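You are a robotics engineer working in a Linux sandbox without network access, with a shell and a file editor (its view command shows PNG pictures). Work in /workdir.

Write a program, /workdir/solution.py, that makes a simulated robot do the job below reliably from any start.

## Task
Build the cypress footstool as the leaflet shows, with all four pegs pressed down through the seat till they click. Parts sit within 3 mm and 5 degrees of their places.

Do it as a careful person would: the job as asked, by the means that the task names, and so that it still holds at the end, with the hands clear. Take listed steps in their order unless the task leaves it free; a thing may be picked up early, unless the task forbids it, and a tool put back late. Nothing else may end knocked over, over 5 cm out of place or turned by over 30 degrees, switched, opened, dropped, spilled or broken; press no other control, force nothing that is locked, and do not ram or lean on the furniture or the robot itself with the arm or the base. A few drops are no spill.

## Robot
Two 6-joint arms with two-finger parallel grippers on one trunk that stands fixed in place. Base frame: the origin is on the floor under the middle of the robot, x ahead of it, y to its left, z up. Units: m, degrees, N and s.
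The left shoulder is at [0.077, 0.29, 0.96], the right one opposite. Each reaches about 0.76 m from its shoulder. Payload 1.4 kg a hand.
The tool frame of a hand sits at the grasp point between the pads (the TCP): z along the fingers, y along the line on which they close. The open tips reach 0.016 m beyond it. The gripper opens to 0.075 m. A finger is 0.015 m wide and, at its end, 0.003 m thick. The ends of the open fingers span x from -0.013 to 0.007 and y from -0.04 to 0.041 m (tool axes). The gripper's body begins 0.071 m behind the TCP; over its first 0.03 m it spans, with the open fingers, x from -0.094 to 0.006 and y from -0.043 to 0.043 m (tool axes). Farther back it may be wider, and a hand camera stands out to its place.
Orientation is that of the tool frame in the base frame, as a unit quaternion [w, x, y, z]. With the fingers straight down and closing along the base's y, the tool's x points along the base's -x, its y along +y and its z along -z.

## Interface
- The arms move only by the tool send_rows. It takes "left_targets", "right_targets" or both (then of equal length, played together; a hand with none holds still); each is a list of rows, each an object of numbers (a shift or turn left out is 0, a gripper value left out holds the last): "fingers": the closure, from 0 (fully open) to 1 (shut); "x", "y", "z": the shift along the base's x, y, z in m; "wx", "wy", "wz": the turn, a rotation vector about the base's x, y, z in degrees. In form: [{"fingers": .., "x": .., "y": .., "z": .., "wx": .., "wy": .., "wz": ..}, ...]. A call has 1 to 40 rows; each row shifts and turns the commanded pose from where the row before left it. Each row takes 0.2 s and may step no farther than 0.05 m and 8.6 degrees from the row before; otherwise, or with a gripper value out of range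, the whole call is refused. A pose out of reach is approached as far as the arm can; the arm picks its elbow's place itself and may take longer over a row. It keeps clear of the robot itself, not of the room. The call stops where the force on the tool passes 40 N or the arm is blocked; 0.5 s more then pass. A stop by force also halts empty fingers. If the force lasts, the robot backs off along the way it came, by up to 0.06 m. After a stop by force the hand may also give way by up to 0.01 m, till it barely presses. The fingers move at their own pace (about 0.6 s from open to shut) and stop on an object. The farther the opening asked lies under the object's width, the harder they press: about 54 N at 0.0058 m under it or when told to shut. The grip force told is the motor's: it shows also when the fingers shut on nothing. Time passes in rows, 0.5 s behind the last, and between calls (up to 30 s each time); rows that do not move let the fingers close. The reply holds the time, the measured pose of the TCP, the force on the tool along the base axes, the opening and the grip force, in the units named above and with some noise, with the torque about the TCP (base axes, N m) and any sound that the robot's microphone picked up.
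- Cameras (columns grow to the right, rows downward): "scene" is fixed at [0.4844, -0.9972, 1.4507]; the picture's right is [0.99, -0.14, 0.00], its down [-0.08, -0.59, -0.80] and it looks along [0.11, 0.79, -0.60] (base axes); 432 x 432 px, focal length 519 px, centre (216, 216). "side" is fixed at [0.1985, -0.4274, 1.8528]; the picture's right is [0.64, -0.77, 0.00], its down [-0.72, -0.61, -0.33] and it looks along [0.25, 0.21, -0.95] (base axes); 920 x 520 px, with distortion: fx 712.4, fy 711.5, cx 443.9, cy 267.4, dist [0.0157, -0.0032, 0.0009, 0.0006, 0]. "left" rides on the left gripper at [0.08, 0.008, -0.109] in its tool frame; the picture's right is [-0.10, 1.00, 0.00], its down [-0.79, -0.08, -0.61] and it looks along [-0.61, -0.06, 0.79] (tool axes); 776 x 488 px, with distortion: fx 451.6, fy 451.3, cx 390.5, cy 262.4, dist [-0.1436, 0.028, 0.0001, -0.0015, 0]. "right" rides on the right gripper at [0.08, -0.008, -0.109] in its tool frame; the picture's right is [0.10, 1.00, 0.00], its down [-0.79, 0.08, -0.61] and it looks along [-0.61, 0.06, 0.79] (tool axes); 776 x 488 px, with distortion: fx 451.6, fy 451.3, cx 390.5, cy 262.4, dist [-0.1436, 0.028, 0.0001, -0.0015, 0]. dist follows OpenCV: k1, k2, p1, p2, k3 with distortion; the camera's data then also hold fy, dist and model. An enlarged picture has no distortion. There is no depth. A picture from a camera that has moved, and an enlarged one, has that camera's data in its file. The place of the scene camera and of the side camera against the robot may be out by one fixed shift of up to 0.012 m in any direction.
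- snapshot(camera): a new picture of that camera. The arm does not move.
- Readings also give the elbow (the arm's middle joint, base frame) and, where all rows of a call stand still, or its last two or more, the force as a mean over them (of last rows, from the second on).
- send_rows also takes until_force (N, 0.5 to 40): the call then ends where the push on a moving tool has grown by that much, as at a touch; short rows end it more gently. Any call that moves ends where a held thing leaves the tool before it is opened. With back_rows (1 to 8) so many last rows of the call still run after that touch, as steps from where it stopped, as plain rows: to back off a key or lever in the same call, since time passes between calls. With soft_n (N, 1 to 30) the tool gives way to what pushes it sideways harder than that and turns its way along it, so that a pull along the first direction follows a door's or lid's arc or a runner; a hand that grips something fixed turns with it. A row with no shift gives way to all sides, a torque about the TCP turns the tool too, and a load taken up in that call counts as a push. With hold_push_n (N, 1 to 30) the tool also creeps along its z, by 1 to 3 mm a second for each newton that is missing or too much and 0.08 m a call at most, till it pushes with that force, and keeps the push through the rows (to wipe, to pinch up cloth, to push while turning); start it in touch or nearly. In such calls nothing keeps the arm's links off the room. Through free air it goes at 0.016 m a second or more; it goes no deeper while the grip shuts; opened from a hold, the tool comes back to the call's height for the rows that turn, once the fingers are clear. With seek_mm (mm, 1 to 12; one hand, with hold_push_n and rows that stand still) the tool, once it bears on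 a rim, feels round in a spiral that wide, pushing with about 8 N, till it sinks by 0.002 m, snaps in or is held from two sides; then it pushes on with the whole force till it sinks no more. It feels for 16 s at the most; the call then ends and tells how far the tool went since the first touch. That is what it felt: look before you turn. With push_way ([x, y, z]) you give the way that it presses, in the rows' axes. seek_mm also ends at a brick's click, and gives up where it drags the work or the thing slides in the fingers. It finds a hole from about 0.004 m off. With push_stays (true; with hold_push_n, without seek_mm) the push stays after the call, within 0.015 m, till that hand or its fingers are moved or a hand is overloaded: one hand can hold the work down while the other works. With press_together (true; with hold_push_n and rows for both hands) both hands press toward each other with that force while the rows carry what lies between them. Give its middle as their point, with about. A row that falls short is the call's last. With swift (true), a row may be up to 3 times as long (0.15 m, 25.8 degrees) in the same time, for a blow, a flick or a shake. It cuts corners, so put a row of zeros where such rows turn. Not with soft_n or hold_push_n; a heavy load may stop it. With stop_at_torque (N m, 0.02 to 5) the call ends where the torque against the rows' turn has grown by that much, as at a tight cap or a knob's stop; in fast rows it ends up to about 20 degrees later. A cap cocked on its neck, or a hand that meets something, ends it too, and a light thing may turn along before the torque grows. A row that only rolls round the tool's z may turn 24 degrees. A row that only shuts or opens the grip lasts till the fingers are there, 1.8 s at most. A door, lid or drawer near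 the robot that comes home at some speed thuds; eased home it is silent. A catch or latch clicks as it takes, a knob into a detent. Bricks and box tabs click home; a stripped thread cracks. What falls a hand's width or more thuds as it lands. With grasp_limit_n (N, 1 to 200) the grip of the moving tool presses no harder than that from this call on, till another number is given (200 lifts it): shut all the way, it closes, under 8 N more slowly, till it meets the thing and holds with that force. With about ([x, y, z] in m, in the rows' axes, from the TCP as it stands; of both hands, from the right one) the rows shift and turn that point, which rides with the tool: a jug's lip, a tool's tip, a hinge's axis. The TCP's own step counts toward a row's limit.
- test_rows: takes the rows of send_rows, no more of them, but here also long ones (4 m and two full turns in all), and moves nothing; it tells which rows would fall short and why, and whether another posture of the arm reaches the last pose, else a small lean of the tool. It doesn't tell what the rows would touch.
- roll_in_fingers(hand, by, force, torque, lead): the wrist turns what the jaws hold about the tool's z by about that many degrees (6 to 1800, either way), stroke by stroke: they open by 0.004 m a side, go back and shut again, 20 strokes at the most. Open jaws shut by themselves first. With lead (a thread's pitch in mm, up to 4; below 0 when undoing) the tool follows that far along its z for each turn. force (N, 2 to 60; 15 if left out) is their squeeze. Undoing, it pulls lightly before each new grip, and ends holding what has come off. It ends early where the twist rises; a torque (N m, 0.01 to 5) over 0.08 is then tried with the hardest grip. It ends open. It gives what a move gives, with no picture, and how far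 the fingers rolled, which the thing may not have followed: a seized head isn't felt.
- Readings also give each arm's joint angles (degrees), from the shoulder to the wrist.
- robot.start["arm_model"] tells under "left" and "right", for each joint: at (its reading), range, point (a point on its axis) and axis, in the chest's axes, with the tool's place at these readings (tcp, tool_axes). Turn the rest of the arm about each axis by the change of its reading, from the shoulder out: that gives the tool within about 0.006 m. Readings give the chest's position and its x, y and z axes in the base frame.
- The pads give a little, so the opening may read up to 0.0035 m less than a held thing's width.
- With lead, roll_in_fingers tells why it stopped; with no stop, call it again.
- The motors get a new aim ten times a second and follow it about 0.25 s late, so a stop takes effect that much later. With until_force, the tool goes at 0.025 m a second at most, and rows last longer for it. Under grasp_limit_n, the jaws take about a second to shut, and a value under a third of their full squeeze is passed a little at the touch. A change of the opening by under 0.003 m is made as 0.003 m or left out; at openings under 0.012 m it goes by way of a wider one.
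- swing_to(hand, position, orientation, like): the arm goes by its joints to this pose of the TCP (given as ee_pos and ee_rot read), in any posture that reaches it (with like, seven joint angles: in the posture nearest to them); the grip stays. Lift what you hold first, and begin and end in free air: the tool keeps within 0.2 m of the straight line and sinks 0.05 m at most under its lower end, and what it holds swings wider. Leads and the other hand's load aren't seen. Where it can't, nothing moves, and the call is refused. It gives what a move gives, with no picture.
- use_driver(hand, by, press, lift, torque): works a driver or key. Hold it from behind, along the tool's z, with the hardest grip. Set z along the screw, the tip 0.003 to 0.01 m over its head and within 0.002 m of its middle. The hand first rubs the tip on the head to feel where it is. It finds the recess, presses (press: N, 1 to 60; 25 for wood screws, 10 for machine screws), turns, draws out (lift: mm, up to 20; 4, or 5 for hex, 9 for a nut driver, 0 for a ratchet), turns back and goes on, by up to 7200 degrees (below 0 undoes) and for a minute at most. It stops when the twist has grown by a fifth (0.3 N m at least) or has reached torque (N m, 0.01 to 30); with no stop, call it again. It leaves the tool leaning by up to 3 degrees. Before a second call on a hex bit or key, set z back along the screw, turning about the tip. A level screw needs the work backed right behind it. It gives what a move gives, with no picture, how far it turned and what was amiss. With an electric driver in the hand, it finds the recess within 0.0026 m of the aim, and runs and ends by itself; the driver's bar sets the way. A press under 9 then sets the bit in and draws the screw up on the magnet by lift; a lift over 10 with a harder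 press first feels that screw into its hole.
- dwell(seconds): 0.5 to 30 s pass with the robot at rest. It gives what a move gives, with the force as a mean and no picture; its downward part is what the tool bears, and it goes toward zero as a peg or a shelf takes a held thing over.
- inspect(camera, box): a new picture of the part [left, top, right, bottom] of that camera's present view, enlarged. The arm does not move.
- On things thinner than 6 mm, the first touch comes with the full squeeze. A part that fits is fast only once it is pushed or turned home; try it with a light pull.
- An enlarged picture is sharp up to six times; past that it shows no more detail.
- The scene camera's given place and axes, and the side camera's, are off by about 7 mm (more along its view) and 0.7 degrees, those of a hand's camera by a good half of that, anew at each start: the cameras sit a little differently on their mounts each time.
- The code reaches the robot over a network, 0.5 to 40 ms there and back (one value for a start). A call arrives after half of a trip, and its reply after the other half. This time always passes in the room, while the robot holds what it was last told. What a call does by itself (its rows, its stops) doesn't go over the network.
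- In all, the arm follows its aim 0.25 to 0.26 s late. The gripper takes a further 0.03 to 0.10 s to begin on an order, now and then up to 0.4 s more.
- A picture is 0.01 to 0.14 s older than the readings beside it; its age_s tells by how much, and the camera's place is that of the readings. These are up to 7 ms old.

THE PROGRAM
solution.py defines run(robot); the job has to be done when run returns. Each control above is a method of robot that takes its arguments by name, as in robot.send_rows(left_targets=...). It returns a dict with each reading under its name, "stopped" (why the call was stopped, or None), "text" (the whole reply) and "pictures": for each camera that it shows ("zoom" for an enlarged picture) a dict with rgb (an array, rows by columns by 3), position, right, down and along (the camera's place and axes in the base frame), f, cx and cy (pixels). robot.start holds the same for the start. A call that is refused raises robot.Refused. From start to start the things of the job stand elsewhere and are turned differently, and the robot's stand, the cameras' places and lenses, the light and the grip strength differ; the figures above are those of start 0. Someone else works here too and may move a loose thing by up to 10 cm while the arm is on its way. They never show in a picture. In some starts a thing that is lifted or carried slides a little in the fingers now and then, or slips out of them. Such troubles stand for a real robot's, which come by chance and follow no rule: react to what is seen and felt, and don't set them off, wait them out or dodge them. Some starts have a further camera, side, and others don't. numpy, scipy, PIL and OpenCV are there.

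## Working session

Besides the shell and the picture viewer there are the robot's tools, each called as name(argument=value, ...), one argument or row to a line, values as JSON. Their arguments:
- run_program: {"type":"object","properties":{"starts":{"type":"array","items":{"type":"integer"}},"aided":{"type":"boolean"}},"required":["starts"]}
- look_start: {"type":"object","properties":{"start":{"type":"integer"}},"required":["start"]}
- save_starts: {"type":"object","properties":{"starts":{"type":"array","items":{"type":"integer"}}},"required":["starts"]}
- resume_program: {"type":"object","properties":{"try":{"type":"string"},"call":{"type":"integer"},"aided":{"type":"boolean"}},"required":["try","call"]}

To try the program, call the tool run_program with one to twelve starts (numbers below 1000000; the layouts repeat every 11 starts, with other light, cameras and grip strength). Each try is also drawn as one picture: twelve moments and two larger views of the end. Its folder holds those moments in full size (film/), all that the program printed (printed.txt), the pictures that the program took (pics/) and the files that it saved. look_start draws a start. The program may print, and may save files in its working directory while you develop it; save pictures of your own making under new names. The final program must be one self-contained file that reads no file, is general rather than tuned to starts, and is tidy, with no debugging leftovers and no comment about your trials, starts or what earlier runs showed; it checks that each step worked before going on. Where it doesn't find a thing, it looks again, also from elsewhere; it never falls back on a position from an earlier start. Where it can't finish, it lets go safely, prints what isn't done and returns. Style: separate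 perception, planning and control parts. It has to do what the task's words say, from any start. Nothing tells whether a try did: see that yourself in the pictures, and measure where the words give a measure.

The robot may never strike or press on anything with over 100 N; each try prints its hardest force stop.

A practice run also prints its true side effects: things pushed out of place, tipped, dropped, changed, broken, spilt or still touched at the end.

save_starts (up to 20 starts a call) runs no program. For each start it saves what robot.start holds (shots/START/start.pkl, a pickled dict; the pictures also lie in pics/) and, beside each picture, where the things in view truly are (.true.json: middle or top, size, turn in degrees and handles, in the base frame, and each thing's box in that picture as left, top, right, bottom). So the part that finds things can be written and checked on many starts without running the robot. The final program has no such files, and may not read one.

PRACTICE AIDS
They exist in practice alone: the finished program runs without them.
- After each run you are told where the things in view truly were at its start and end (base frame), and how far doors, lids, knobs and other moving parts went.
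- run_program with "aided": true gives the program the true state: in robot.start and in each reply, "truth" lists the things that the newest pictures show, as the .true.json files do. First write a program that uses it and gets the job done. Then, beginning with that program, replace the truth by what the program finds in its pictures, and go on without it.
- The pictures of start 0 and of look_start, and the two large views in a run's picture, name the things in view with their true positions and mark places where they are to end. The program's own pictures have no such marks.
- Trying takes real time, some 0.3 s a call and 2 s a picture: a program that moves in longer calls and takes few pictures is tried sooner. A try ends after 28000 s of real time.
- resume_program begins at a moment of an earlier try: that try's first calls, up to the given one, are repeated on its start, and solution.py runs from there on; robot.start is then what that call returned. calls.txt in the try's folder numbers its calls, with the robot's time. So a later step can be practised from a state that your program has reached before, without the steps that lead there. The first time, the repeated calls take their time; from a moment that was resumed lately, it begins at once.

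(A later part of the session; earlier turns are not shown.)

```bash
cd /workdir && cat src/c_arm.py src/h_control.py
```

```text
# ======================================================================================
# The robot. Joint angles: swing, shoulder, elbow, wrist pitch, wrist yaw, roll; all zero
# with the upper arm upright and forearm and tool pointing ahead.
# ======================================================================================

SIDES = {"left": 1, "right": -1}
SWING_AXIS, SHOULDER_OUT, SHOULDER_HIGH = (0.06, 0.3), 0.02, 0.96
UPPER_ARM, FOREARM, WRIST = 0.264, (0.245, 0.06), 0.074
FLANGE = pose(turn(Y, 90), (0.1663, 0, -0.044))
JOINT_LOW = np.array([-130, -80, -60, -88, -88, -118])
JOINT_HIGH = np.array([130, 110, 85, 88, 88, 118])
JOINT_AXES = (2, 1, 1, 1, 2, 0)
JOINT_STIFFNESS = np.array([400, 360, 400, 23, 25, 38])  # N m per radian
FULL_OPENING, FINGER_REACH = 0.075, 0.016
HAND_CAMERA, CAMERA_LEAN = (0.08, 0, -0.109), 37.6


def turns(axis, radians):
    """Poses that turn about x, y or z (0, 1, 2), for an array of angles."""
    result = np.zeros(np.shape(radians) + (4, 4))
    a, b = (axis + 1) % 3, (axis + 2) % 3
    result[..., axis, axis] = result[..., 3, 3] = 1
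    result[..., a, a] = result[..., b, b] = np.cos(radians)
    result[..., b, a] = np.sin(radians)
    result[..., a, b] = -np.sin(radians)
    return result


def link_poses(hand, joints):
    """The poses of the six links and of the tool."""
    offsets = [(SWING_AXIS[0], SIDES[hand] * SWING_AXIS[1], SHOULDER_HIGH), (SHOULDER_OUT, 0, 0), (0, 0, UPPER_ARM),
               (FOREARM[0], 0, FOREARM[1]), (WRIST, 0, 0), (0, 0, 0)]
    links = [np.eye(4)]
    for k, offset in enumerate(offsets):
        links.append(links[-1] @ shift(*offset) @ turns(JOINT_AXES[k], np.radians(joints[..., k])))
    return links[1:] + [links[-1] @ FLANGE]


def tool_pose(hand, joints):
    return link_poses(hand, joints)[-1]


def solve_joints(hand, tools):
    """The joint angles for tool poses; NaN where they are too far off."""
    wrist = tools[..., :3, :] @ inverse(FLANGE)[:, 3]
    x, y, z = np.moveaxis(wrist - [SWING_AXIS[0], SIDES[hand] * SWING_AXIS[1], SHOULDER_HIGH], -1, 0)
    swing = np.arctan2(y, x)
    cosine, sine = np.cos(swing)[..., None], np.sin(swing)[..., None]
    outward = cosine * tools[..., 0, :3] + sine * tools[..., 1, :3]
    sideways = cosine * tools[..., 1, :3] - sine * tools[..., 0, :3]
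    yaw, pitch = np.arcsin(sideways[..., 2].clip(-1, 1)), np.arctan2(-tools[..., 2, 2], outward[..., 2])
    over = np.sin(pitch)[..., None] * outward + np.cos(pitch)[..., None] * tools[..., 2, :3]
    roll = np.arctan2(over[..., 1], -over[..., 0])
    out, up = np.hypot(x, y) - SHOULDER_OUT - WRIST * np.cos(pitch), z + WRIST * np.sin(pitch)
    forearm = math.hypot(*FOREARM)
    stretch = (out ** 2 + up ** 2 - UPPER_ARM ** 2 - forearm ** 2) / (2 * UPPER_ARM * forearm)
    bend = np.arccos(np.where(np.abs(stretch) <= 1, stretch, np.nan))
    shoulder = np.arctan2(out, up) - np.arctan2(forearm * np.sin(bend), UPPER_ARM + forearm * np.cos(bend))
    elbow = bend - math.atan2(*FOREARM)
    return np.degrees(np.stack([swing, shoulder, elbow, pitch - shoulder - elbow, yaw, roll], -1))


def joint_room(joints):
    """Degrees left to the nearest end of a joint's range."""
    return np.nan_to_num(np.minimum(joints - JOINT_LOW, JOINT_HIGH - joints).min(-1), nan=-90)


def body_gap(tools):
    """How far hands are from the bar under the shoulders and from the arms' feet, which the robot keeps them off."""
    centres, radii = np.array([(0.09, 0, -0.111), (-0.04, 0, -0.061), (-0.019, 0, -0.016)]), (0.026, 0.08, 0.058)
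    x, y, z = np.moveaxis(spread_over(tools, centres), -1, 0)
    bar = np.hypot(np.maximum(x - 0.16, 0), np.maximum(z - 0.842, 0))
    foot = np.hypot(np.maximum(np.hypot(x - 0.05, np.abs(y) - SWING_AXIS[1]) - 0.065, 0), np.maximum(z - 0.995, 0))
    return (np.minimum(bar, foot) - radii).min(-1)


def joint_slopes(hand, joints):
    """How the tool shifts and turns per radian of each joint."""
    *links, tool = link_poses(hand, joints)
    axes = np.array([link[:3, k] for link, k in zip(links, JOINT_AXES)])
    return np.hstack([np.cross(axes, [tool[:3, 3] - link[:3, 3] for link in links]), axes]).T


def joint_give(hand, joints, point, force):
    """The degrees by which the joints must be sent further for a point of the tool to push with a force."""
    lever_arm = tool_pose(hand, joints)[:3, :3] @ point
    return np.degrees(joint_slopes(hand, joints).T @ np.r_[force, np.cross(lever_arm, force)] / JOINT_STIFFNESS)


def pointing(facing, lean=0.0, roll=0.0):
    """A tool rotation: fingers down, camera looking along the heading, fingers leaning that way and to its left."""
    return turn(Z, facing) @ turn(X, roll) @ turn(Y, -lean) @ np.diag([-1.0, 1, -1])


def lump(low_end, high_end):
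    """Eight corners from two rectangles (x from, x to, y from, y to, z)."""
    return np.array([[[(end[i], end[j], end[4]) for j in (2, 3)] for i in (0, 1)] for end in (low_end, high_end)], float)


def box_lump(low, high):
    return lump(*[(low[0], high[0], low[1], high[1], z) for z in (low[2], high[2])])


def lump_points(lumps, spacing):
    """Points spread over the skin of some lumps."""
    points = []
    for corners in lumps:
        shares = [np.linspace(0, 1, int(np.linalg.norm(np.diff(corners, axis=k), axis=-1).max() / spacing) + 2) for k in range(3)]
        a, b, c = (grid.ravel() for grid in np.meshgrid(*shares))
        skin = (a % 1 == 0) | (b % 1 == 0) | (c % 1 == 0)
        points.append(np.einsum("in,jn,kn,ijkd->nd", [1 - a, a], [1 - b, b], [1 - c, c], corners)[skin])
    points = np.vstack(points)
    _, kept = np.unique(np.rint(points / spacing), axis=0, return_index=True)
    return np.vstack([points[kept], np.reshape(lumps, (-1, 3))])


def finger_lumps(opening):
    cuts = [(-0.008, 0.007, 0.003, FINGER_REACH), (-0.029, 0.008, 0.0065, -0.012), (-0.058, 0.008, 0.02, -0.045)]
    ends = [(back, front, opening / 2 - 0.0005, opening / 2 + thick, z) for back, front, thick, z in cuts]
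    return [lump(a, b) * [1, side, 1] for a, b in zip(ends, ends[1:]) for side in (-1, 1)]


def palm_lumps(opening):
    """The fingers' roots and slides, and the gripper's body."""
    inner, outer = opening / 2, opening / 2 + 0.023
    root = lump((-0.058, 0.008, inner, outer, -0.045), (-0.096, 0.008, inner, outer, -0.055))
    wide = max(outer, 0.043)
    return [root, root * [1, -1, 1], box_lump((-0.096, -wide, -0.09), (0.008, wide, -0.062))]


MOTOR_LUMPS = [box_lump((-0.074, -0.03, -0.2), (-0.014, 0.03, -0.09))]
CAMERA_LUMPS = [box_lump((-0.014, -0.012, -0.13), (0.08, 0.012, -0.118)), box_lump((0.078, -0.02, -0.14), (0.108, 0.02, -0.107))]
ARM_LUMPS = {1: box_lump((-0.04, -0.05, 0), (0.04, 0.05, 0.3)), 2: box_lump((-0.03, -0.04, 0.01), (0.28, 0.04, 0.1)),
             3: box_lump((-0.03, -0.04, -0.035), (0.105, 0.04, 0.095))}


class Fingers(Shape):
    """The dark outline that a hand's camera sees of its own open fingers."""

    # Each edge: start, end (y counted from the finger's inner face), samples, and the way out of the finger.
    EDGES = [((8.1, 22.0, -51.3), (7.5, 6.4, -12.3), 12, (0, 10, 0)), ((7.5, 6.4, -12.3), (7.1, 2.1, 13.9), 9, (0, 10, 0)),
             ((4.1, -0.7, 15.3), (-6.9, -0.6, 14.7), 5, (0, 0, 10)), ((-6.8, -1.2, 12.1), (-38.9, 0.6, -24.9), 14, (-10, 0, 8))]

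    def __init__(self, opening):
        super().__init__(np.zeros((1, 2, 3)))
        rows = []
        for start, end, count, out in self.EDGES:
            way = np.subtract(end, start)
            rows += [np.array([start + share * way + Y * opening * 500, way, out]) / 1000 * [1, side, 1]
                     for share in np.linspace(0.1, 0.9, count) for side in (-1, 1)]
        self.rows = np.array(rows)

    def outline(self, eye):
        return self.rows[:, 0], unit(self.rows[:, 1]), self.rows[:, 2]


class Arm:
    """One arm's readings, with a running estimate (a Kalman filter) of how far they lie from the truth.

    The errors are a lasting and a passing offset of each joint, in radians, and a shift of the whole arm.
    """

    SPREADS = np.r_[np.radians([2.5] * 6 + [0.5] * 6), 0.008, 0.008, 0.003]
    PASSING = slice(6, 12)
    MEMORY = 80.0  # degrees of joint travel over which the passing offsets are renewed

    def __init__(self, hand, reply):
        self.hand = hand
        self.errors, self.covariance = np.zeros(15), np.diag(self.SPREADS ** 2)
        self.tool = Frame(np.eye(4))
        self.joints = None
        self.load = self.in_hand = self.grip = self.origin = None  # what it holds, how, and where that was taken from
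        self.barred = []  # joint readings at which a move has failed
        self.read(reply)

    def read(self, reply):
        rotation = Rotation.from_quat(np.roll(reply[self.hand + "_ee_rot"], -1)).as_matrix()
        self.reading = pose(rotation, reply[self.hand + "_ee_pos"])
        self.opening, self.force = reply[self.hand + "_width"], np.array(reply[self.hand + "_contact_force"])
        joints = solve_joints(self.hand, self.reading)
        if np.isnan(joints).any():
            angles, side = np.delete(reply[self.hand + "_joint angles"], 2), SIDES[self.hand]
            joints = (angles - [0, 0, 90, 0, 90, 0]) * [-side, 1, 1, 1, side, -side]
        if self.joints is not None:
            self.forget(np.abs(joints - self.joints).sum())
        self.joints = joints
        self._place()

    def forget(self, travel):
        kept = np.ones(15)
        kept[self.PASSING] = math.exp(-travel / self.MEMORY)
        self.errors = self.errors * kept
        self.covariance = self.covariance * np.outer(kept, kept) + np.diag(self.SPREADS ** 2 * (1 - kept ** 2))

    @property
    def offsets(self):
        return np.degrees(self.errors[:6] + self.errors[self.PASSING])

    def links(self, joints=None):
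        """The true poses of the links and the tool at these joint readings."""
        joints = self.joints if joints is None else joints
        return [shift(*self.errors[12:]) @ link for link in link_poses(self.hand, joints + self.offsets)]

    def solve(self, tools):
        """The joint readings at which the tool truly has these poses."""
        moved = np.array(tools)
        moved[..., :3, 3] -= self.errors[12:]
        return solve_joints(self.hand, moved) - self.offsets

    def room(self, joints):
        """Degrees left to the end of a joint's range, or millimetres to the robot's body if these are fewer."""
        rows = np.reshape(joints, (-1, 6))
        room = joint_room(rows)
        near = room > -10
        room[near] = np.minimum(room[near], 1000 * body_gap(tool_pose(self.hand, rows[near])))
        for barred in self.barred:
            room[np.abs(rows - barred).max(1) < 6] = 0
        return room.reshape(np.shape(joints)[:-1])

    def _slopes(self, joints=None):
        slopes = joint_slopes(self.hand, (self.joints if joints is None else joints) + self.offsets)
        return np.hstack([slopes, slopes, np.eye(6)[:, :3]])

    def tool_doubt(self):
        """The covariance of the tool's shift and turn along the base axes."""
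        slopes = self._slopes()
        return slopes @ self.covariance @ slopes.T + np.diag([2e-4] * 3 + [1e-3] * 3) ** 2

    def height_doubt(self, joints):
        """The spread of the tool's true height at other joint readings."""
        slopes = self._slopes(joints)[2]
        return math.sqrt(slopes[:6] @ self.covariance[:6, :6] @ slopes[:6] + (slopes ** 2 * self.SPREADS ** 2)[self.PASSING].sum())

    def learn(self, seen, doubt):
        """Takes in a pose of the tool, with its covariance, that a fit found from this estimate."""
        before = self.tool_doubt()
        gain = self.covariance @ self._slopes().T @ np.linalg.inv(before)
        for _ in range(3):
            step, spin = difference(self.links()[-1], seen)
            self.errors = self.errors + gain @ np.r_[step, np.radians(spin)]
        self.covariance = self.covariance - gain @ (before - doubt) @ gain.T
        self._place()

    def _place(self):
        self.tool.pose = self.links()[-1]
        if self.load is not None:
            self.load.pose = self.tool.pose @ self.in_hand


# ======================================================================================
# Control, first part: moving an arm.
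# ======================================================================================

ROWS_PER_CALL = 40
PUSH_STEP, HARDEST_PUSH = 5.0, 34.0  # N


class Mishap(Exception):
    """A step did not go as planned; the job looks round and plans again."""


class Dropped(Mishap):
    def __init__(self, body):
        super().__init__(f"the {NAMES[body.shape]} slipped out of the fingers")
        self.body = body


def eased(poses, longest, widest):
    """Poses along a finely given path, one a row, setting off and arriving gently."""
    efforts = [max(step / longest, spin / widest) for step, spin in itertools.starmap(distance, zip(poses, poses[1:]))]
    done = np.r_[0, np.cumsum(efforts)]
    speeds = np.ones(math.ceil(done[-1] + 1.8))
    speeds[[1, -2]] = 0.75
    speeds[[0, -1]] = 0.35
    places = np.interp(np.cumsum(speeds) / speeds.sum() * done[-1], done, np.arange(len(poses)))
    return [between(poses[k], poses[k + 1], place - k) for place, k in zip(places, np.minimum(places.astype(int), len(poses) - 2))]


class Mover:
    """Turns true poses of a tool into rows, and keeps the arm's readings up to date."""

    def __init__(self, robot):
        self.robot = robot

    def send(self, arm, readings, opening=None, origin=None, **options):
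        """Plays tool poses, given as they will be read; origin is the last one played, if the tool was held off it."""
        rows = [dict(zip(("x", "y", "z", "wx", "wy", "wz"), np.concatenate(difference(*pair)).tolist()))
                for pair in zip([arm.reading if origin is None else origin, *readings], readings)]
        if opening is not None:
            rows[0]["fingers"] = float(np.clip(1 - opening / FULL_OPENING, 0, 1))
        for first in range(0, len(rows), ROWS_PER_CALL):
            try:
                reply = self.robot.send_rows(**{arm.hand + "_targets": rows[first:first + ROWS_PER_CALL]}, **options)
            except self.robot.Refused as refusal:
                raise Mishap(f"a move was refused: {refusal}") from refusal
            arm.read(reply)
            if reply["stopped"]:
                break
        if arm.load is not None and ("left the tool" in (reply["stopped"] or "") or arm.opening < arm.grip.width - 0.007):
            body, arm.load = arm.load, None
            raise Dropped(body)
        if "out of reach" in reply["text"] and distance(arm.reading, readings[-1])[0] > 0.004:
            arm.barred.append(solve_joints(arm.hand, readings[-1]))
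            raise Mishap(f"the {arm.hand} arm fell short of its aim")
        return reply

    def set_opening(self, arm, opening, **options):
        return self.send(arm, [arm.reading], opening, **options)

    def follow(self, arm, corners, opening=None):
        """Goes through these joint readings in free air."""
        pace = (0.045, 8.0) if arm.load is None else (0.022, 6.5)
        readings = [reading for pair in zip([arm.joints, *corners], corners) for reading in eased(tool_pose(arm.hand, np.linspace(*pair, 25)), *pace)]
        reply = self.send(arm, readings, opening)
        if reply["stopped"] or distance(arm.reading, readings[-1])[0] > 0.02:
            raise Mishap(f"the {arm.hand} arm did not arrive: {reply['stopped']}")

    def reading_for(self, arm, tool):
        joints = arm.solve(tool)
        if joint_room(joints) < -5:
            arm.barred.append(arm.joints)
            raise Mishap(f"the {arm.hand} arm cannot reach its aim")
        return tool_pose(arm.hand, joints)

    def slide(self, arm, tool, step=0.015, opening=None, **options):
        """Goes straight to a true pose; gives the reply."""
        goal = self.reading_for(arm, tool)
        length, angle = distance(arm.reading, goal)
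        count = math.ceil(max(length / step, angle / 5, 1))
        return self.send(arm, [between(arm.reading, goal, (k + 1) / count) for k in range(count)], opening, **options)

    def settle(self, arm, tool, within, points=np.zeros((1, 3)), tries=4):
        """Goes straight through free air, and corrects till some points of the tool are read this near to their aims."""
        for k in range(tries):
            reply = self.slide(arm, between(arm.tool.pose, tool, 0.6 if k else 1.0))
            if reply["stopped"]:
                raise Mishap(f"the {arm.hand} arm was stopped: {reply['stopped']}")
            if miss(arm.tool.pose, tool, points) < within:
                break

    def push_down(self, arm, tip, deepest):
        """Pushes straight down with a point of the tool, a little harder each time, till it clicks or goes no further.

        The soft joints would let the tip skid, so they are sent further by as much as they give. Tells whether it clicked.
        """
        start, sent, idle_force = arm.tool.pose, arm.reading, arm.force[2]
        force, clicked = 0.0, False

        def bear(force):
            joints = arm.solve(raised(start, arm.tool.pose[2, 3] - start[2, 3]))
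            wanted = tool_pose(arm.hand, joints + joint_give(arm.hand, joints, tip, -force * Z))
            rows = math.ceil(distance(sent, wanted)[0] / 0.004) + 1
            return wanted, self.send(arm, [between(sent, wanted, (k + 1) / rows) for k in range(rows)] + [wanted] * 2, origin=sent)

        for _ in range(30):
            force = min(force, max(arm.force[2] - idle_force, 0) + 2) + PUSH_STEP
            sent, reply = bear(force)
            home, clicked = clicked, clicked or any(sound in str(reply.get("heard")) for sound in ("click", "snap"))
            strayed = norm((carry(arm.tool.pose, tip) - carry(start, tip))[:2]) > 0.005
            if reply["stopped"]:
                return clicked
            if home or strayed or force > HARDEST_PUSH or arm.tool.pose[2, 3] < start[2, 3] - deepest:
                break
        bear(0.0)
        return clicked

    def lower(self, arm, depth, force, step=0.001):
        """Goes straight down till it meets this force; gives the reply."""
        return self.slide(arm, raised(arm.tool.pose, -depth), step, until_force=force)
```

```bash
cd /workdir && cat src/i_skills.py src/f_world.py
```

```text
# ======================================================================================
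# Control, second part: what a hand does with a part.
# ======================================================================================

TOUCH = 8  # N
POISED = {LEG: 0.003, RAIL: 0.034, SEAT: 0.008, PEG: PEG_STARTED + 0.004}  # heights over a part's place for the last look
SHORTFALL = {RAIL: 0.004, SEAT: 0.0025, PEG: 0.005}  # a part that stops this far above its place has met something


def squared_to_pads(shape, in_hand, grip):
    """Where a part lies in the hand once the pads have shut on it."""
    if shape is PEG and grip.width == PEG_THICK:
        rotation = aligning(in_hand[:3, 2], in_hand[:3, 2] * [1, 0, 1])
    else:
        normal = in_hand[:3, :3] @ grip.tool[:3, 1] if shape is not PEG else in_hand[:3, 2]
        rotation = aligning(normal, Y * np.sign(normal[1]))
    squared = pose(rotation) @ in_hand
    squared[1, 3] = inverse(grip.tool)[1, 3]
    return squared


def around(point, reach):
    return point + reach * np.vstack([np.eye(3), -np.eye(3)])


class Hands:
    def __init__(self, robot, arms, eyes):
        self.arms, self.eyes, self.mover = arms, eyes, Mover(robot)

    def other(self, arm):
        return self.arms[arm is self.arms[0]]

    def obstacles(self, arm, *without):
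        bodies = [body for body in self.eyes.solids() if body is not arm.load and body not in without]
        return [(body.shape, body.pose) for body in bodies] + arm_obstacles(self.other(arm))

    def travel(self, arm, joints, opening=None):
        way = None
        if joint_room(joints) > -5:
            way = WayFinder(arm, joints, self.obstacles(arm), self.eyes.table, max(arm.opening, opening or 0)).search()
        if way is None:
            arm.barred.append(joints)
            raise Mishap(f"the {arm.hand} arm finds no free way")
        self.mover.follow(arm, way, opening)

    def park(self, arm, target, watched, busy=()):
        """Takes an arm to where it sees a target and hides none of the watched points from the fixed cameras."""
        lines = [(camera.pose[:3, 3], point) for camera in self.eyes.fixed for point in watched]
        joints = choose_lookout(arm, target, lines, busy)
        if np.abs(joints - arm.joints).max() > 6:
            self.travel(arm, joints, FULL_OPENING)

    def look(self, arm, focus, close=None, watchers=2):
        """Looks at some bodies with a hand's own camera, and with others too if close gives points to enlarge."""
        views = [self.eyes.view(self.eyes.on_hand[arm])]
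        if close is not None:
            views += self.eyes.close_views(arm, focus, close, watchers)
        unseen = self.eyes.find_again(views, focus)
        if unseen:
            raise Mishap(f"the {NAMES[unseen[0].shape]} is not where it was expected")

    def approach(self, arm, tool, opening=None):
        """Travels to a true pose, or over it by as much as the arm's height may be in doubt there."""
        margin = 2.5 * arm.height_doubt(np.nan_to_num(arm.solve(tool))) - 0.008
        options = arm.solve([raised(tool, height) for height in np.linspace(max(margin, 0), 0, 4)])
        self.travel(arm, options[np.minimum(arm.room(options), LEAST_ROOM).argmax()], opening)

    def take(self, arm, body, grip):
        self.eyes.unsure(body, RELEASED)
        vantage = choose_vantage(arm, body, grip, self.obstacles(arm))
        if vantage is not None:
            self.approach(arm, vantage, grip.opening)
            self.look(arm, [body])
        self.approach(arm, grip.hover(body.pose), grip.opening)
        self.look(arm, [body])
        self.mover.settle(arm, grip.hover(body.pose), 0.002)
        self.mover.settle(arm, raised(body.pose @ grip.tool, 0.005), 0.0015)
        self.look(arm, [body])
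        where = body.pose
        if body.shape is PEG:
            self.mover.settle(arm, raised(where @ grip.tool, 0.002), 0.0008)
            if self.mover.lower(arm, 0.008, TOUCH)["stopped"]:
                where = raised(where, np.clip(arm.tool.pose[2, 3] - (where @ grip.tool)[2, 3] + 0.0005, -0.004, 0.004))
        else:
            self.mover.settle(arm, where @ grip.tool, 0.0008)
        self.mover.set_opening(arm, 0.0)
        arm.grip = grip
        if abs(arm.opening - grip.width + 0.001) > 0.004:
            self.back_off(arm)
            raise Mishap(f"the fingers did not shut on the {NAMES[body.shape]}")
        arm.origin = body.pose
        arm.load, arm.in_hand = body, squared_to_pads(body.shape, inverse(arm.tool.pose) @ where, grip)
        self.mover.settle(arm, raised(arm.tool.pose, 0.003 + (RISE[body.shape] if body.floor is None else LIFT)), 0.003)

    def steer(self, arm, wanted, within, tries=4):
        """Moves the load to a pose."""
        self.mover.settle(arm, wanted @ inverse(arm.in_hand), within, carry(arm.in_hand, arm.load.shape.corners), tries)

    def line_up(self, arm, aim, height, focus, close):
        """Brings the load to a height over the pose that aim gives, looking and correcting till it is seen there."""
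        for _ in range(4):
            self.steer(arm, raised(aim(), height), 0.001)
            self.eyes.unsure(arm.load, SURVEYED)
            self.look(arm, focus, close)
            if miss(arm.load.pose, raised(aim(), height), arm.load.shape.corners) < 0.002:
                return
        raise Mishap(f"the {NAMES[arm.load.shape]} could not be lined up")

    def set_down(self, arm, goal, beyond=0.004):
        """Lowers the load till it rests; gives the height that it then has over its goal."""
        drop = arm.load.pose[2, 3] - goal[2, 3]
        if drop < 0.008 or not self.mover.lower(arm, drop - 0.004, TOUCH, 0.002)["stopped"]:
            self.mover.lower(arm, arm.load.pose[2, 3] - goal[2, 3] + beyond, TOUCH)
        return arm.load.pose[2, 3] - goal[2, 3]

    def back_off(self, arm):
        self.mover.set_opening(arm, arm.grip.opening)
        self.mover.settle(arm, arm.tool.pose @ shift(z=-arm.grip.back_off), 0.005)

    def let_go(self, arm):
        body, arm.load = arm.load, None
        body.floor = TABLE if body.corners[:, 2].min() < TABLE + 0.01 else None
        self.eyes.unsure(body, RELEASED)
        self.back_off(arm)

    def set_free(self, arm):
        """Sets whatever a hand holds on what lies under it, and lets go."""
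        if arm.load is not None:
            self.mover.lower(arm, arm.load.corners[:, 2].min() - TABLE + 0.005, TOUCH, 0.004)
            self.let_go(arm)

    def withdraw(self, arm):
        """Lifts a hand away from the table, where things may no longer be as they were known."""
        goal = choose_retreat(arm, self.obstacles(arm))
        if goal[2, 3] > arm.tool.pose[2, 3] + 0.01:
            self.mover.slide(arm, goal)

    def bring(self, arm, wanted):
        self.approach(arm, wanted @ inverse(arm.in_hand))
        self.eyes.unsure(arm.load, RELEASED)

    def put_down(self, arm, goal):
        body = arm.load
        self.bring(arm, raised(goal, LIFT))
        self.look(arm, [body], np.vstack([body.corners, carry(goal, body.shape.corners)]), 1)
        self.steer(arm, raised(goal, 0.004), 0.0015)
        self.set_down(arm, goal, 0.01)
        self.let_go(arm)
        self.look(arm, [body])

    def fit_in(self, arm, aim, built):
        """Puts the load into the stool, at the pose that aim gives."""
        body = arm.load
        self.bring(arm, raised(aim(), RISE[body.shape]))
        if body.shape is PEG:
            focus, close = [body, built[-1]], around(aim()[:3, 3], 0.055)
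        else:
            focus = [body, *built[:2]]
            close = np.vstack([carry(aim(), body.shape.corners), *(part.corners for part in focus)])
        self.look(arm, focus, close)
        height = POISED[body.shape]
        for _ in range(3):
            self.line_up(arm, aim, height, focus, close)
            if body.shape is LEG:
                self.steer(arm, raised(aim(), 0.001), 0.0006, 12)
                break
            self.steer(arm, raised(aim(), height - 0.001), 0.0007, 10)
            if self.set_down(arm, aim(), 0.0 if body.shape is PEG else 0.004) < SHORTFALL[body.shape]:
                break
            self.mover.settle(arm, raised(arm.tool.pose, aim()[2, 3] + height - body.pose[2, 3]), 0.003)
        else:
            raise Mishap(f"the {NAMES[body.shape]} does not go in")
        self.let_go(arm)
        for part in built:
            self.eyes.unsure(part, SURVEYED)
        if body.shape is PEG:
            body.pose = raised(aim(), PEG_STARTED - PEG_LOOSE)
        self.look(arm, focus, close)

    def press(self, move, hole, stool):
        """Presses a peg home; tells whether it clicked."""
        arm, peg = move.arm, move.body
        rise = PEG_LONG - peg_depth(peg, hole())
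        close = around(hole()[:3, 3], 0.055)

        def over_peg(height):
            return pose(move.rotation, carry(hole(), Z * (rise + height)) - move.rotation @ move.tip)

        self.approach(arm, over_peg(0.018), 0.0)
        self.look(arm, [stool])
        self.mover.settle(arm, over_peg(0.005), 0.001)
        self.look(arm, [stool])
        self.mover.settle(arm, over_peg(0.003), 0.0008)
        clicked = self.mover.push_down(arm, move.tip, rise + 0.014)
        self.mover.settle(arm, over_peg(0.018), 0.005)
        self.eyes.unsure(stool, RELEASED)
        if not clicked:
            self.eyes.unsure(peg, FRESH)
            self.look(arm, [stool, peg], close)
        return clicked

    def drag(self, move):
        arm, seat = move.arm, move.body
        self.eyes.unsure(seat, RELEASED)
        self.approach(arm, raised(seat.pose @ move.hook, 0.035), 0.0)
        self.look(arm, [seat])
        self.mover.settle(arm, raised(seat.pose @ move.hook, 0.016), 0.0015)
        self.look(arm, [seat])
        self.mover.settle(arm, seat.pose @ move.hook, 0.0015)
        pull = seat.pose[:3, :3] @ move.pull
        self.mover.slide(arm, shift(*pull) @ arm.tool.pose, 0.008)
        self.mover.settle(arm, shift(*-0.005 * unit(pull)) @ arm.tool.pose, 0.003)
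        self.mover.settle(arm, raised(arm.tool.pose, 0.035), 0.005)
        seat.pose = move.goal
        self.eyes.unsure(seat, FRESH)
        self.look(arm, [seat])
# ======================================================================================
# Perception, third part: keeping track of where everything is.
# ======================================================================================

KIT = {SEAT: 1, LEG: 2, BLOCK: 1, RAIL: 1, PEG: 4}
FALLEN = {LEG: [pose(turn(Y, 90)), pose(turn(X, 90))], RAIL: [pose(turn(X, 90))]}
FRESH, RELEASED, SURVEYED, SETTLED = 0.008, 0.003, 0.0015, 0.0004  # how far off a body's place may be
SEEN = 0.55  # the support from which a body counts as seen


class Camera:
    """A camera that rides on an arm, or stands fixed if arm is None."""

    def __init__(self, name, picture, arm=None):
        self.name, self.arm = name, arm
        self.size = np.array(picture["rgb"].shape[1::-1])
        self.f, self.centre = picture["f"], np.array([picture["cx"], picture["cy"]])
        self.bulge = picture["dist"][:2] if picture.get("dist") is not None else (0, 0)
        if arm is None:
            self.frame, self.mount, self.doubt = Frame(camera_pose(picture)), np.eye(4), spread(0.008, 0.6)
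        else:
            self.frame, self.mount = arm.tool, inverse(arm.reading) @ camera_pose(picture)

    @property
    def pose(self):
        return self.frame.pose @ self.mount

    def calibrate(self, pictures):
        """Finds where a hand's camera truly sits, from its view of the open fingers."""
        mount, fingers = Frame(self.mount), Body(Fingers(self.arm.opening), np.eye(4))
        views = [View(picture, mount) for picture in pictures]
        fit = Fit(views, [Tie(mount, self.mount, spread(0.003, 0.3))])
        for view in views:
            fit.align(view, [fingers])
        if fit.support()[0] > SEEN:
            self.mount = mount.pose

    def box_around(self, points):
        """The part of the picture that holds these points; None if most of them lie outside it."""
        local = carry(inverse(self.pose), points)
        flat = local[:, :2] / np.maximum(local[:, 2:], 1e-3)
        square = np.minimum((flat ** 2).sum(1, keepdims=True), 2)
        pixels = flat * (1 + self.bulge[0] * square + self.bulge[1] * square ** 2) * self.f + self.centre
        if ((pixels > 0) & (pixels < self.size)).all(1).mean() < 0.5:
            return None
        low, high = pixels.min(0).clip(0), np.minimum(pixels.max(0), self.size)
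        half = self.size / 2 * np.clip(((high - low + 12) / self.size).max(), 1 / 6, 1)
        middle = ((low + high) / 2).clip(half, self.size - half)
        return np.rint(np.r_[middle - half, middle + half]).astype(int).tolist()

    def blank(self, box):
        """An empty picture with about the geometry that this part of the view will have, once enlarged."""
        scale = self.size[0] / (box[2] - box[0])
        cx, cy = (self.centre - box[:2]) * scale
        return {"rgb": np.zeros((*self.size[::-1], 3), np.uint8), "f": self.f * scale, "cx": cx, "cy": cy}


class Eyes:
    """Takes pictures, and fits the bodies, the tools and the cameras to them."""

    def __init__(self, robot, arms):
        self.robot, self.arms = robot, arms
        pictures = robot.start["pictures"]
        self.fixed = [Camera(name, pictures[name]) for name in ("side", "scene") if name in pictures]
        self.on_hand = {arm: Camera(arm.hand, pictures[arm.hand], arm) for arm in arms}
        self.kit, self.bodies, self.doubts = dict(KIT), [], {}
        self.table = self.leaflet = None

    def all(self, shape):
        return [body for body in self.bodies if body.shape is shape]

    def solids(self):
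        return self.bodies + [self.leaflet] * (self.leaflet is not None)

    def add(self, body, metres):
        self.bodies.append(body)
        self.doubts[body] = metres

    def retire(self, body):
        """Stops looking for a body, which has become a part of another."""
        self.bodies.remove(body)
        self.kit[body.shape] -= 1

    def unsure(self, body, metres):
        self.doubts[body] = max(self.doubts[body], metres)

    def picture(self, camera):
        return self.robot.snapshot(camera=camera.name)["pictures"][camera.name]

    def view(self, camera, picture=None):
        view = View(picture or self.picture(camera), camera.frame, camera.mount)
        view.camera = camera
        for arm in self.arms:
            *links, tool = arm.links()
            lumps = finger_lumps(arm.opening) + palm_lumps(arm.opening)
            view.palms.append(carry(tool, (-0.045, 0, -0.06)))
            margin = 0.0015
            if arm is not camera.arm:
                margin += 2 * math.sqrt(np.trace(arm.tool_doubt()[:3, :3]) / 3)
                lumps += MOTOR_LUMPS + CAMERA_LUMPS
                for link, corners in ARM_LUMPS.items():
                    view.cover(carry(links[link], corners.reshape(-1, 3)), 0.014)
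            for corners in lumps:
                view.cover(carry(tool, corners.reshape(-1, 3)), min(margin, 0.012))
        return view

    def close_views(self, arm, bodies, points, count):
        """Enlarged views of some points, from the cameras off this arm that show the most of these bodies."""
        options = []
        for camera in [*self.on_hand.values(), *self.fixed]:
            if camera.arm is not arm and (box := camera.box_around(points)):
                trial = self.view(camera, camera.blank(box))
                fewest = min(len(s.points) if (s := sight(trial, body, self.bodies)) else 0 for body in bodies)
                sharpness = min(trial.f / norm(camera.pose[:3, 3] - points.mean(0)), 3000)
                options += [(math.sqrt(fewest) * sharpness, camera, box)] * (fewest > 0)
        return [self.view(camera, self.robot.inspect(camera=camera.name, box=box)["pictures"]["zoom"])
                for _, camera, box in sorted(options, key=lambda option: -option[0])[:count]]

    def _body_tie(self, body):
        metres = self.doubts[body]
        for arm in self.arms:
            if arm.load is body:
                return Tie(body, arm.in_hand, spread((metres, 0.0003, metres), (0.7, 1000 * metres, 0.7), arm.tool.pose), arm.tool)
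        degrees = metres * 50 / body.shape.radius
        if body.floor is None:
            return Tie(body, body.pose, spread(metres, degrees))
        tilt = 0.3 if body.shape is PEG else 0.05
        return Tie(body, levelled(body.shape, body.pose, body.floor), spread((metres, metres, 0.0001), (tilt, tilt, degrees)))

    def track(self, views, focus=()):
        """Fits all that these views show; gives, for each such body, its support and the number of samples behind it."""
        loads = [arm.load for arm in self.arms if arm.load is not None]
        arms = [arm for arm in self.arms if arm.load is not None or any(view.camera.arm is arm for view in views)]
        cameras = [camera for camera in self.fixed if any(view.camera is camera for view in views)]
        bodies = [body for body in self.bodies if body in loads or any(sight(view, body) for view in views)]
        before = {body: body.pose for body in bodies}
        ties = [Tie(arm.tool, arm.tool.pose, arm.tool_doubt()) for arm in arms] + [self._body_tie(body) for body in bodies]
        ties += [Tie(camera.frame, camera.frame.pose, camera.doubt + (not loads) * spread(0.0003, 0.02)) for camera in cameras]
        fit = Fit(views, ties, self.bodies)
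        tallies = {body: np.zeros(2) for body in bodies}
        for view in views:
            for body, (share, expected) in self._align(fit, view, bodies, loads, focus).items():
                tallies[body] += (share * expected, expected)
        for arm in arms:
            if arm.load is not None:
                arm.in_hand = inverse(arm.tool.pose) @ arm.load.pose
            arm.learn(arm.tool.pose, fit.doubt(arm.tool))
        for camera in cameras:
            camera.doubt = fit.doubt(camera.frame)
        for body in set(bodies) - set(loads):
            if fit.chosen(None, [body]):
                self.doubts[body] = np.clip(0.5 * self.doubts[body], SETTLED, SURVEYED)
            else:
                body.pose = before[body]
        return {body: (hits / expected, expected) for body, (hits, expected) in tallies.items() if expected > 0}

    def find_again(self, views, focus):
        """Tracks, and once more over a wider range for those of the focus that fit badly; gives the ones that still do."""
        for _ in range(2):
            supports = self.track(views, focus)
            unseen = [body for body in focus if supports.get(body, (1, 0))[0] < SEEN]
            if not unseen:
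                break
            for body in unseen:
                self.unsure(body, FRESH)
        return unseen

    @staticmethod
    def _align(fit, view, bodies, loads, focus):
        """Lays the bodies on one view, and keeps in the fit those that it bears out."""
        resting = [body for body in bodies if body not in loads]
        own_load = view.camera.arm is not None and view.camera.arm.load is not None
        supports = {}
        for group in (loads, resting) if own_load else (resting, loads):
            if not group:
                continue
            fit.align(view, group)
            for body in group:
                if body in focus and len(group) > 1 and fit.support([view], [body])[0] < 0.7:
                    fit.align(view, [body])
                share, expected = fit.support([view], [body])
                ends_share, ends_expected = fit.support([view], [body], ends_only=True)
                supports[body] = min(share, ends_share + 0.15 + 1 / max(ends_expected, 1)), expected
            poor = [body for body in group if supports[body][0] < 0.45 and fit.chosen([view], [body])]
            if poor:
                fit.drop([view], poor)
                fit.step()
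                fit.step()
        return supports

    def misplaced(self, views, trusted=()):
        """The bodies that are not where the views should show them."""
        loose = [body for body in self.bodies if body not in trusted]
        supports = self.track(views, loose) if self.bodies else {}
        return [body for body in loose if body in supports and supports[body][0] < 0.45 and supports[body][1] > 8]

    def missing(self):
        return [shape for shape, count in self.kit.items() for _ in range(count - len(self.all(shape)))]

    def take_stock(self, views, trusted=()):
        """Checks the known bodies against some views, and searches these for the others."""
        self._weed(views, trusted)
        boards = [shape for shape in self.kit if shape is not PEG]
        for shapes, fallen in ((boards, False), ([PEG], False), (boards + [PEG], False), (FALLEN, True)):
            count = len(self.bodies)
            for k, view in enumerate(views):
                wanted = [shape for shape in shapes if shape in self.missing()]
                untried = self.table is None and PEG not in shapes
                if wanted and self.bodies and untried:
                    self.track([view])
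                for shape in wanted:
                    self._adopt(self._guesses(shape, view, fallen), view, views[:k + 1] if untried else views)
            if len(self.bodies) > count:
                self._weed(views, trusted)
        if self.table is None and self.bodies:
            self.track(views)
            self.table = find_table(views, self.bodies)
            self.leaflet = find_leaflet(views, self.table)

    def _weed(self, views, trusted):
        for body in self.misplaced(views, trusted):
            self.bodies.remove(body)

    def _guesses(self, shape, view, fallen):
        """Bodies of one shape that a view may show."""
        if shape is not PEG:
            rests = [shift(z=-TABLE) @ levelled(shape, rest) for rest in (FALLEN[shape] if fallen else [np.eye(4)])]
            return [Body(shape, guess) for rest in rests for guess in top_face_guesses(view, shape, rest, self.kit[shape] + 2)]
        guesses = [Body(PEG, guess) for guess in peg_guesses(view, TABLE)]
        for top in self.all(SEAT) + self.all(STOOL):
            floor = top.corners[:, 2].max()
            guesses += [Body(PEG, guess, floor) for guess in peg_guesses(view, floor)
                        if (np.abs(carry(inverse(top.pose), guess[:3, 3])[:2]) < top.shape.high[:2]).all()]
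        return guesses + [Body(PEG, standing_peg(stool.pose @ hole, PEG_LOOSE), None) for stool in self.all(STOOL) for hole in HOLE_PLACES]

    def _adopt(self, guesses, view, witnesses):
        """Takes on those guesses that the witnesses bear out, as far as bodies are missing."""
        found = []
        for body in guesses:
            if not self._is_taken(body):
                slack = (0.004, 0.5) if len(witnesses) == 1 or body.floor is None else (0.001, 0.2)
                sideways = 0.001 if body.floor is None else 0.005
                doubt = spread((sideways, sideways, slack[0]), (slack[1], slack[1], 0.3 / body.shape.radius))
                fit = Fit(witnesses, [Tie(body, body.pose, doubt)], self.bodies)
                share, expected = fit.refine([view], [body], (4, 3)).refine(witnesses, [body], (4, 2.5)).support()
                found.append(((share - 0.5) * math.sqrt(expected), body))
        for score, body in sorted(found, key=lambda entry: -entry[0]):
            if score > (0.4 if body.shape is PEG else 0.8) and body.shape in self.missing() and not self._is_taken(body):
                self.add(body, SURVEYED if body.floor is None else FRESH)

    def _is_taken(self, body):
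        """Whether a body would stand partly inside one that is known."""
        inner = body.shape.middle + (body.shape.corners - body.shape.middle) * np.linspace(0, 0.7, 5)[:, None, None]
        points = carry(body.pose, inner.reshape(-1, 3))
        for other in self.all(PEG) if body.floor is None else self.solids():
            local = carry(inverse(other.pose), points)[:, None]
            boxes = other.shape.boxes if body.shape is PEG else np.array([(other.shape.low, other.shape.high)])
            if ((local > boxes[:, 0]) & (local < boxes[:, 1])).all(2).any():
                return True
        return False
```

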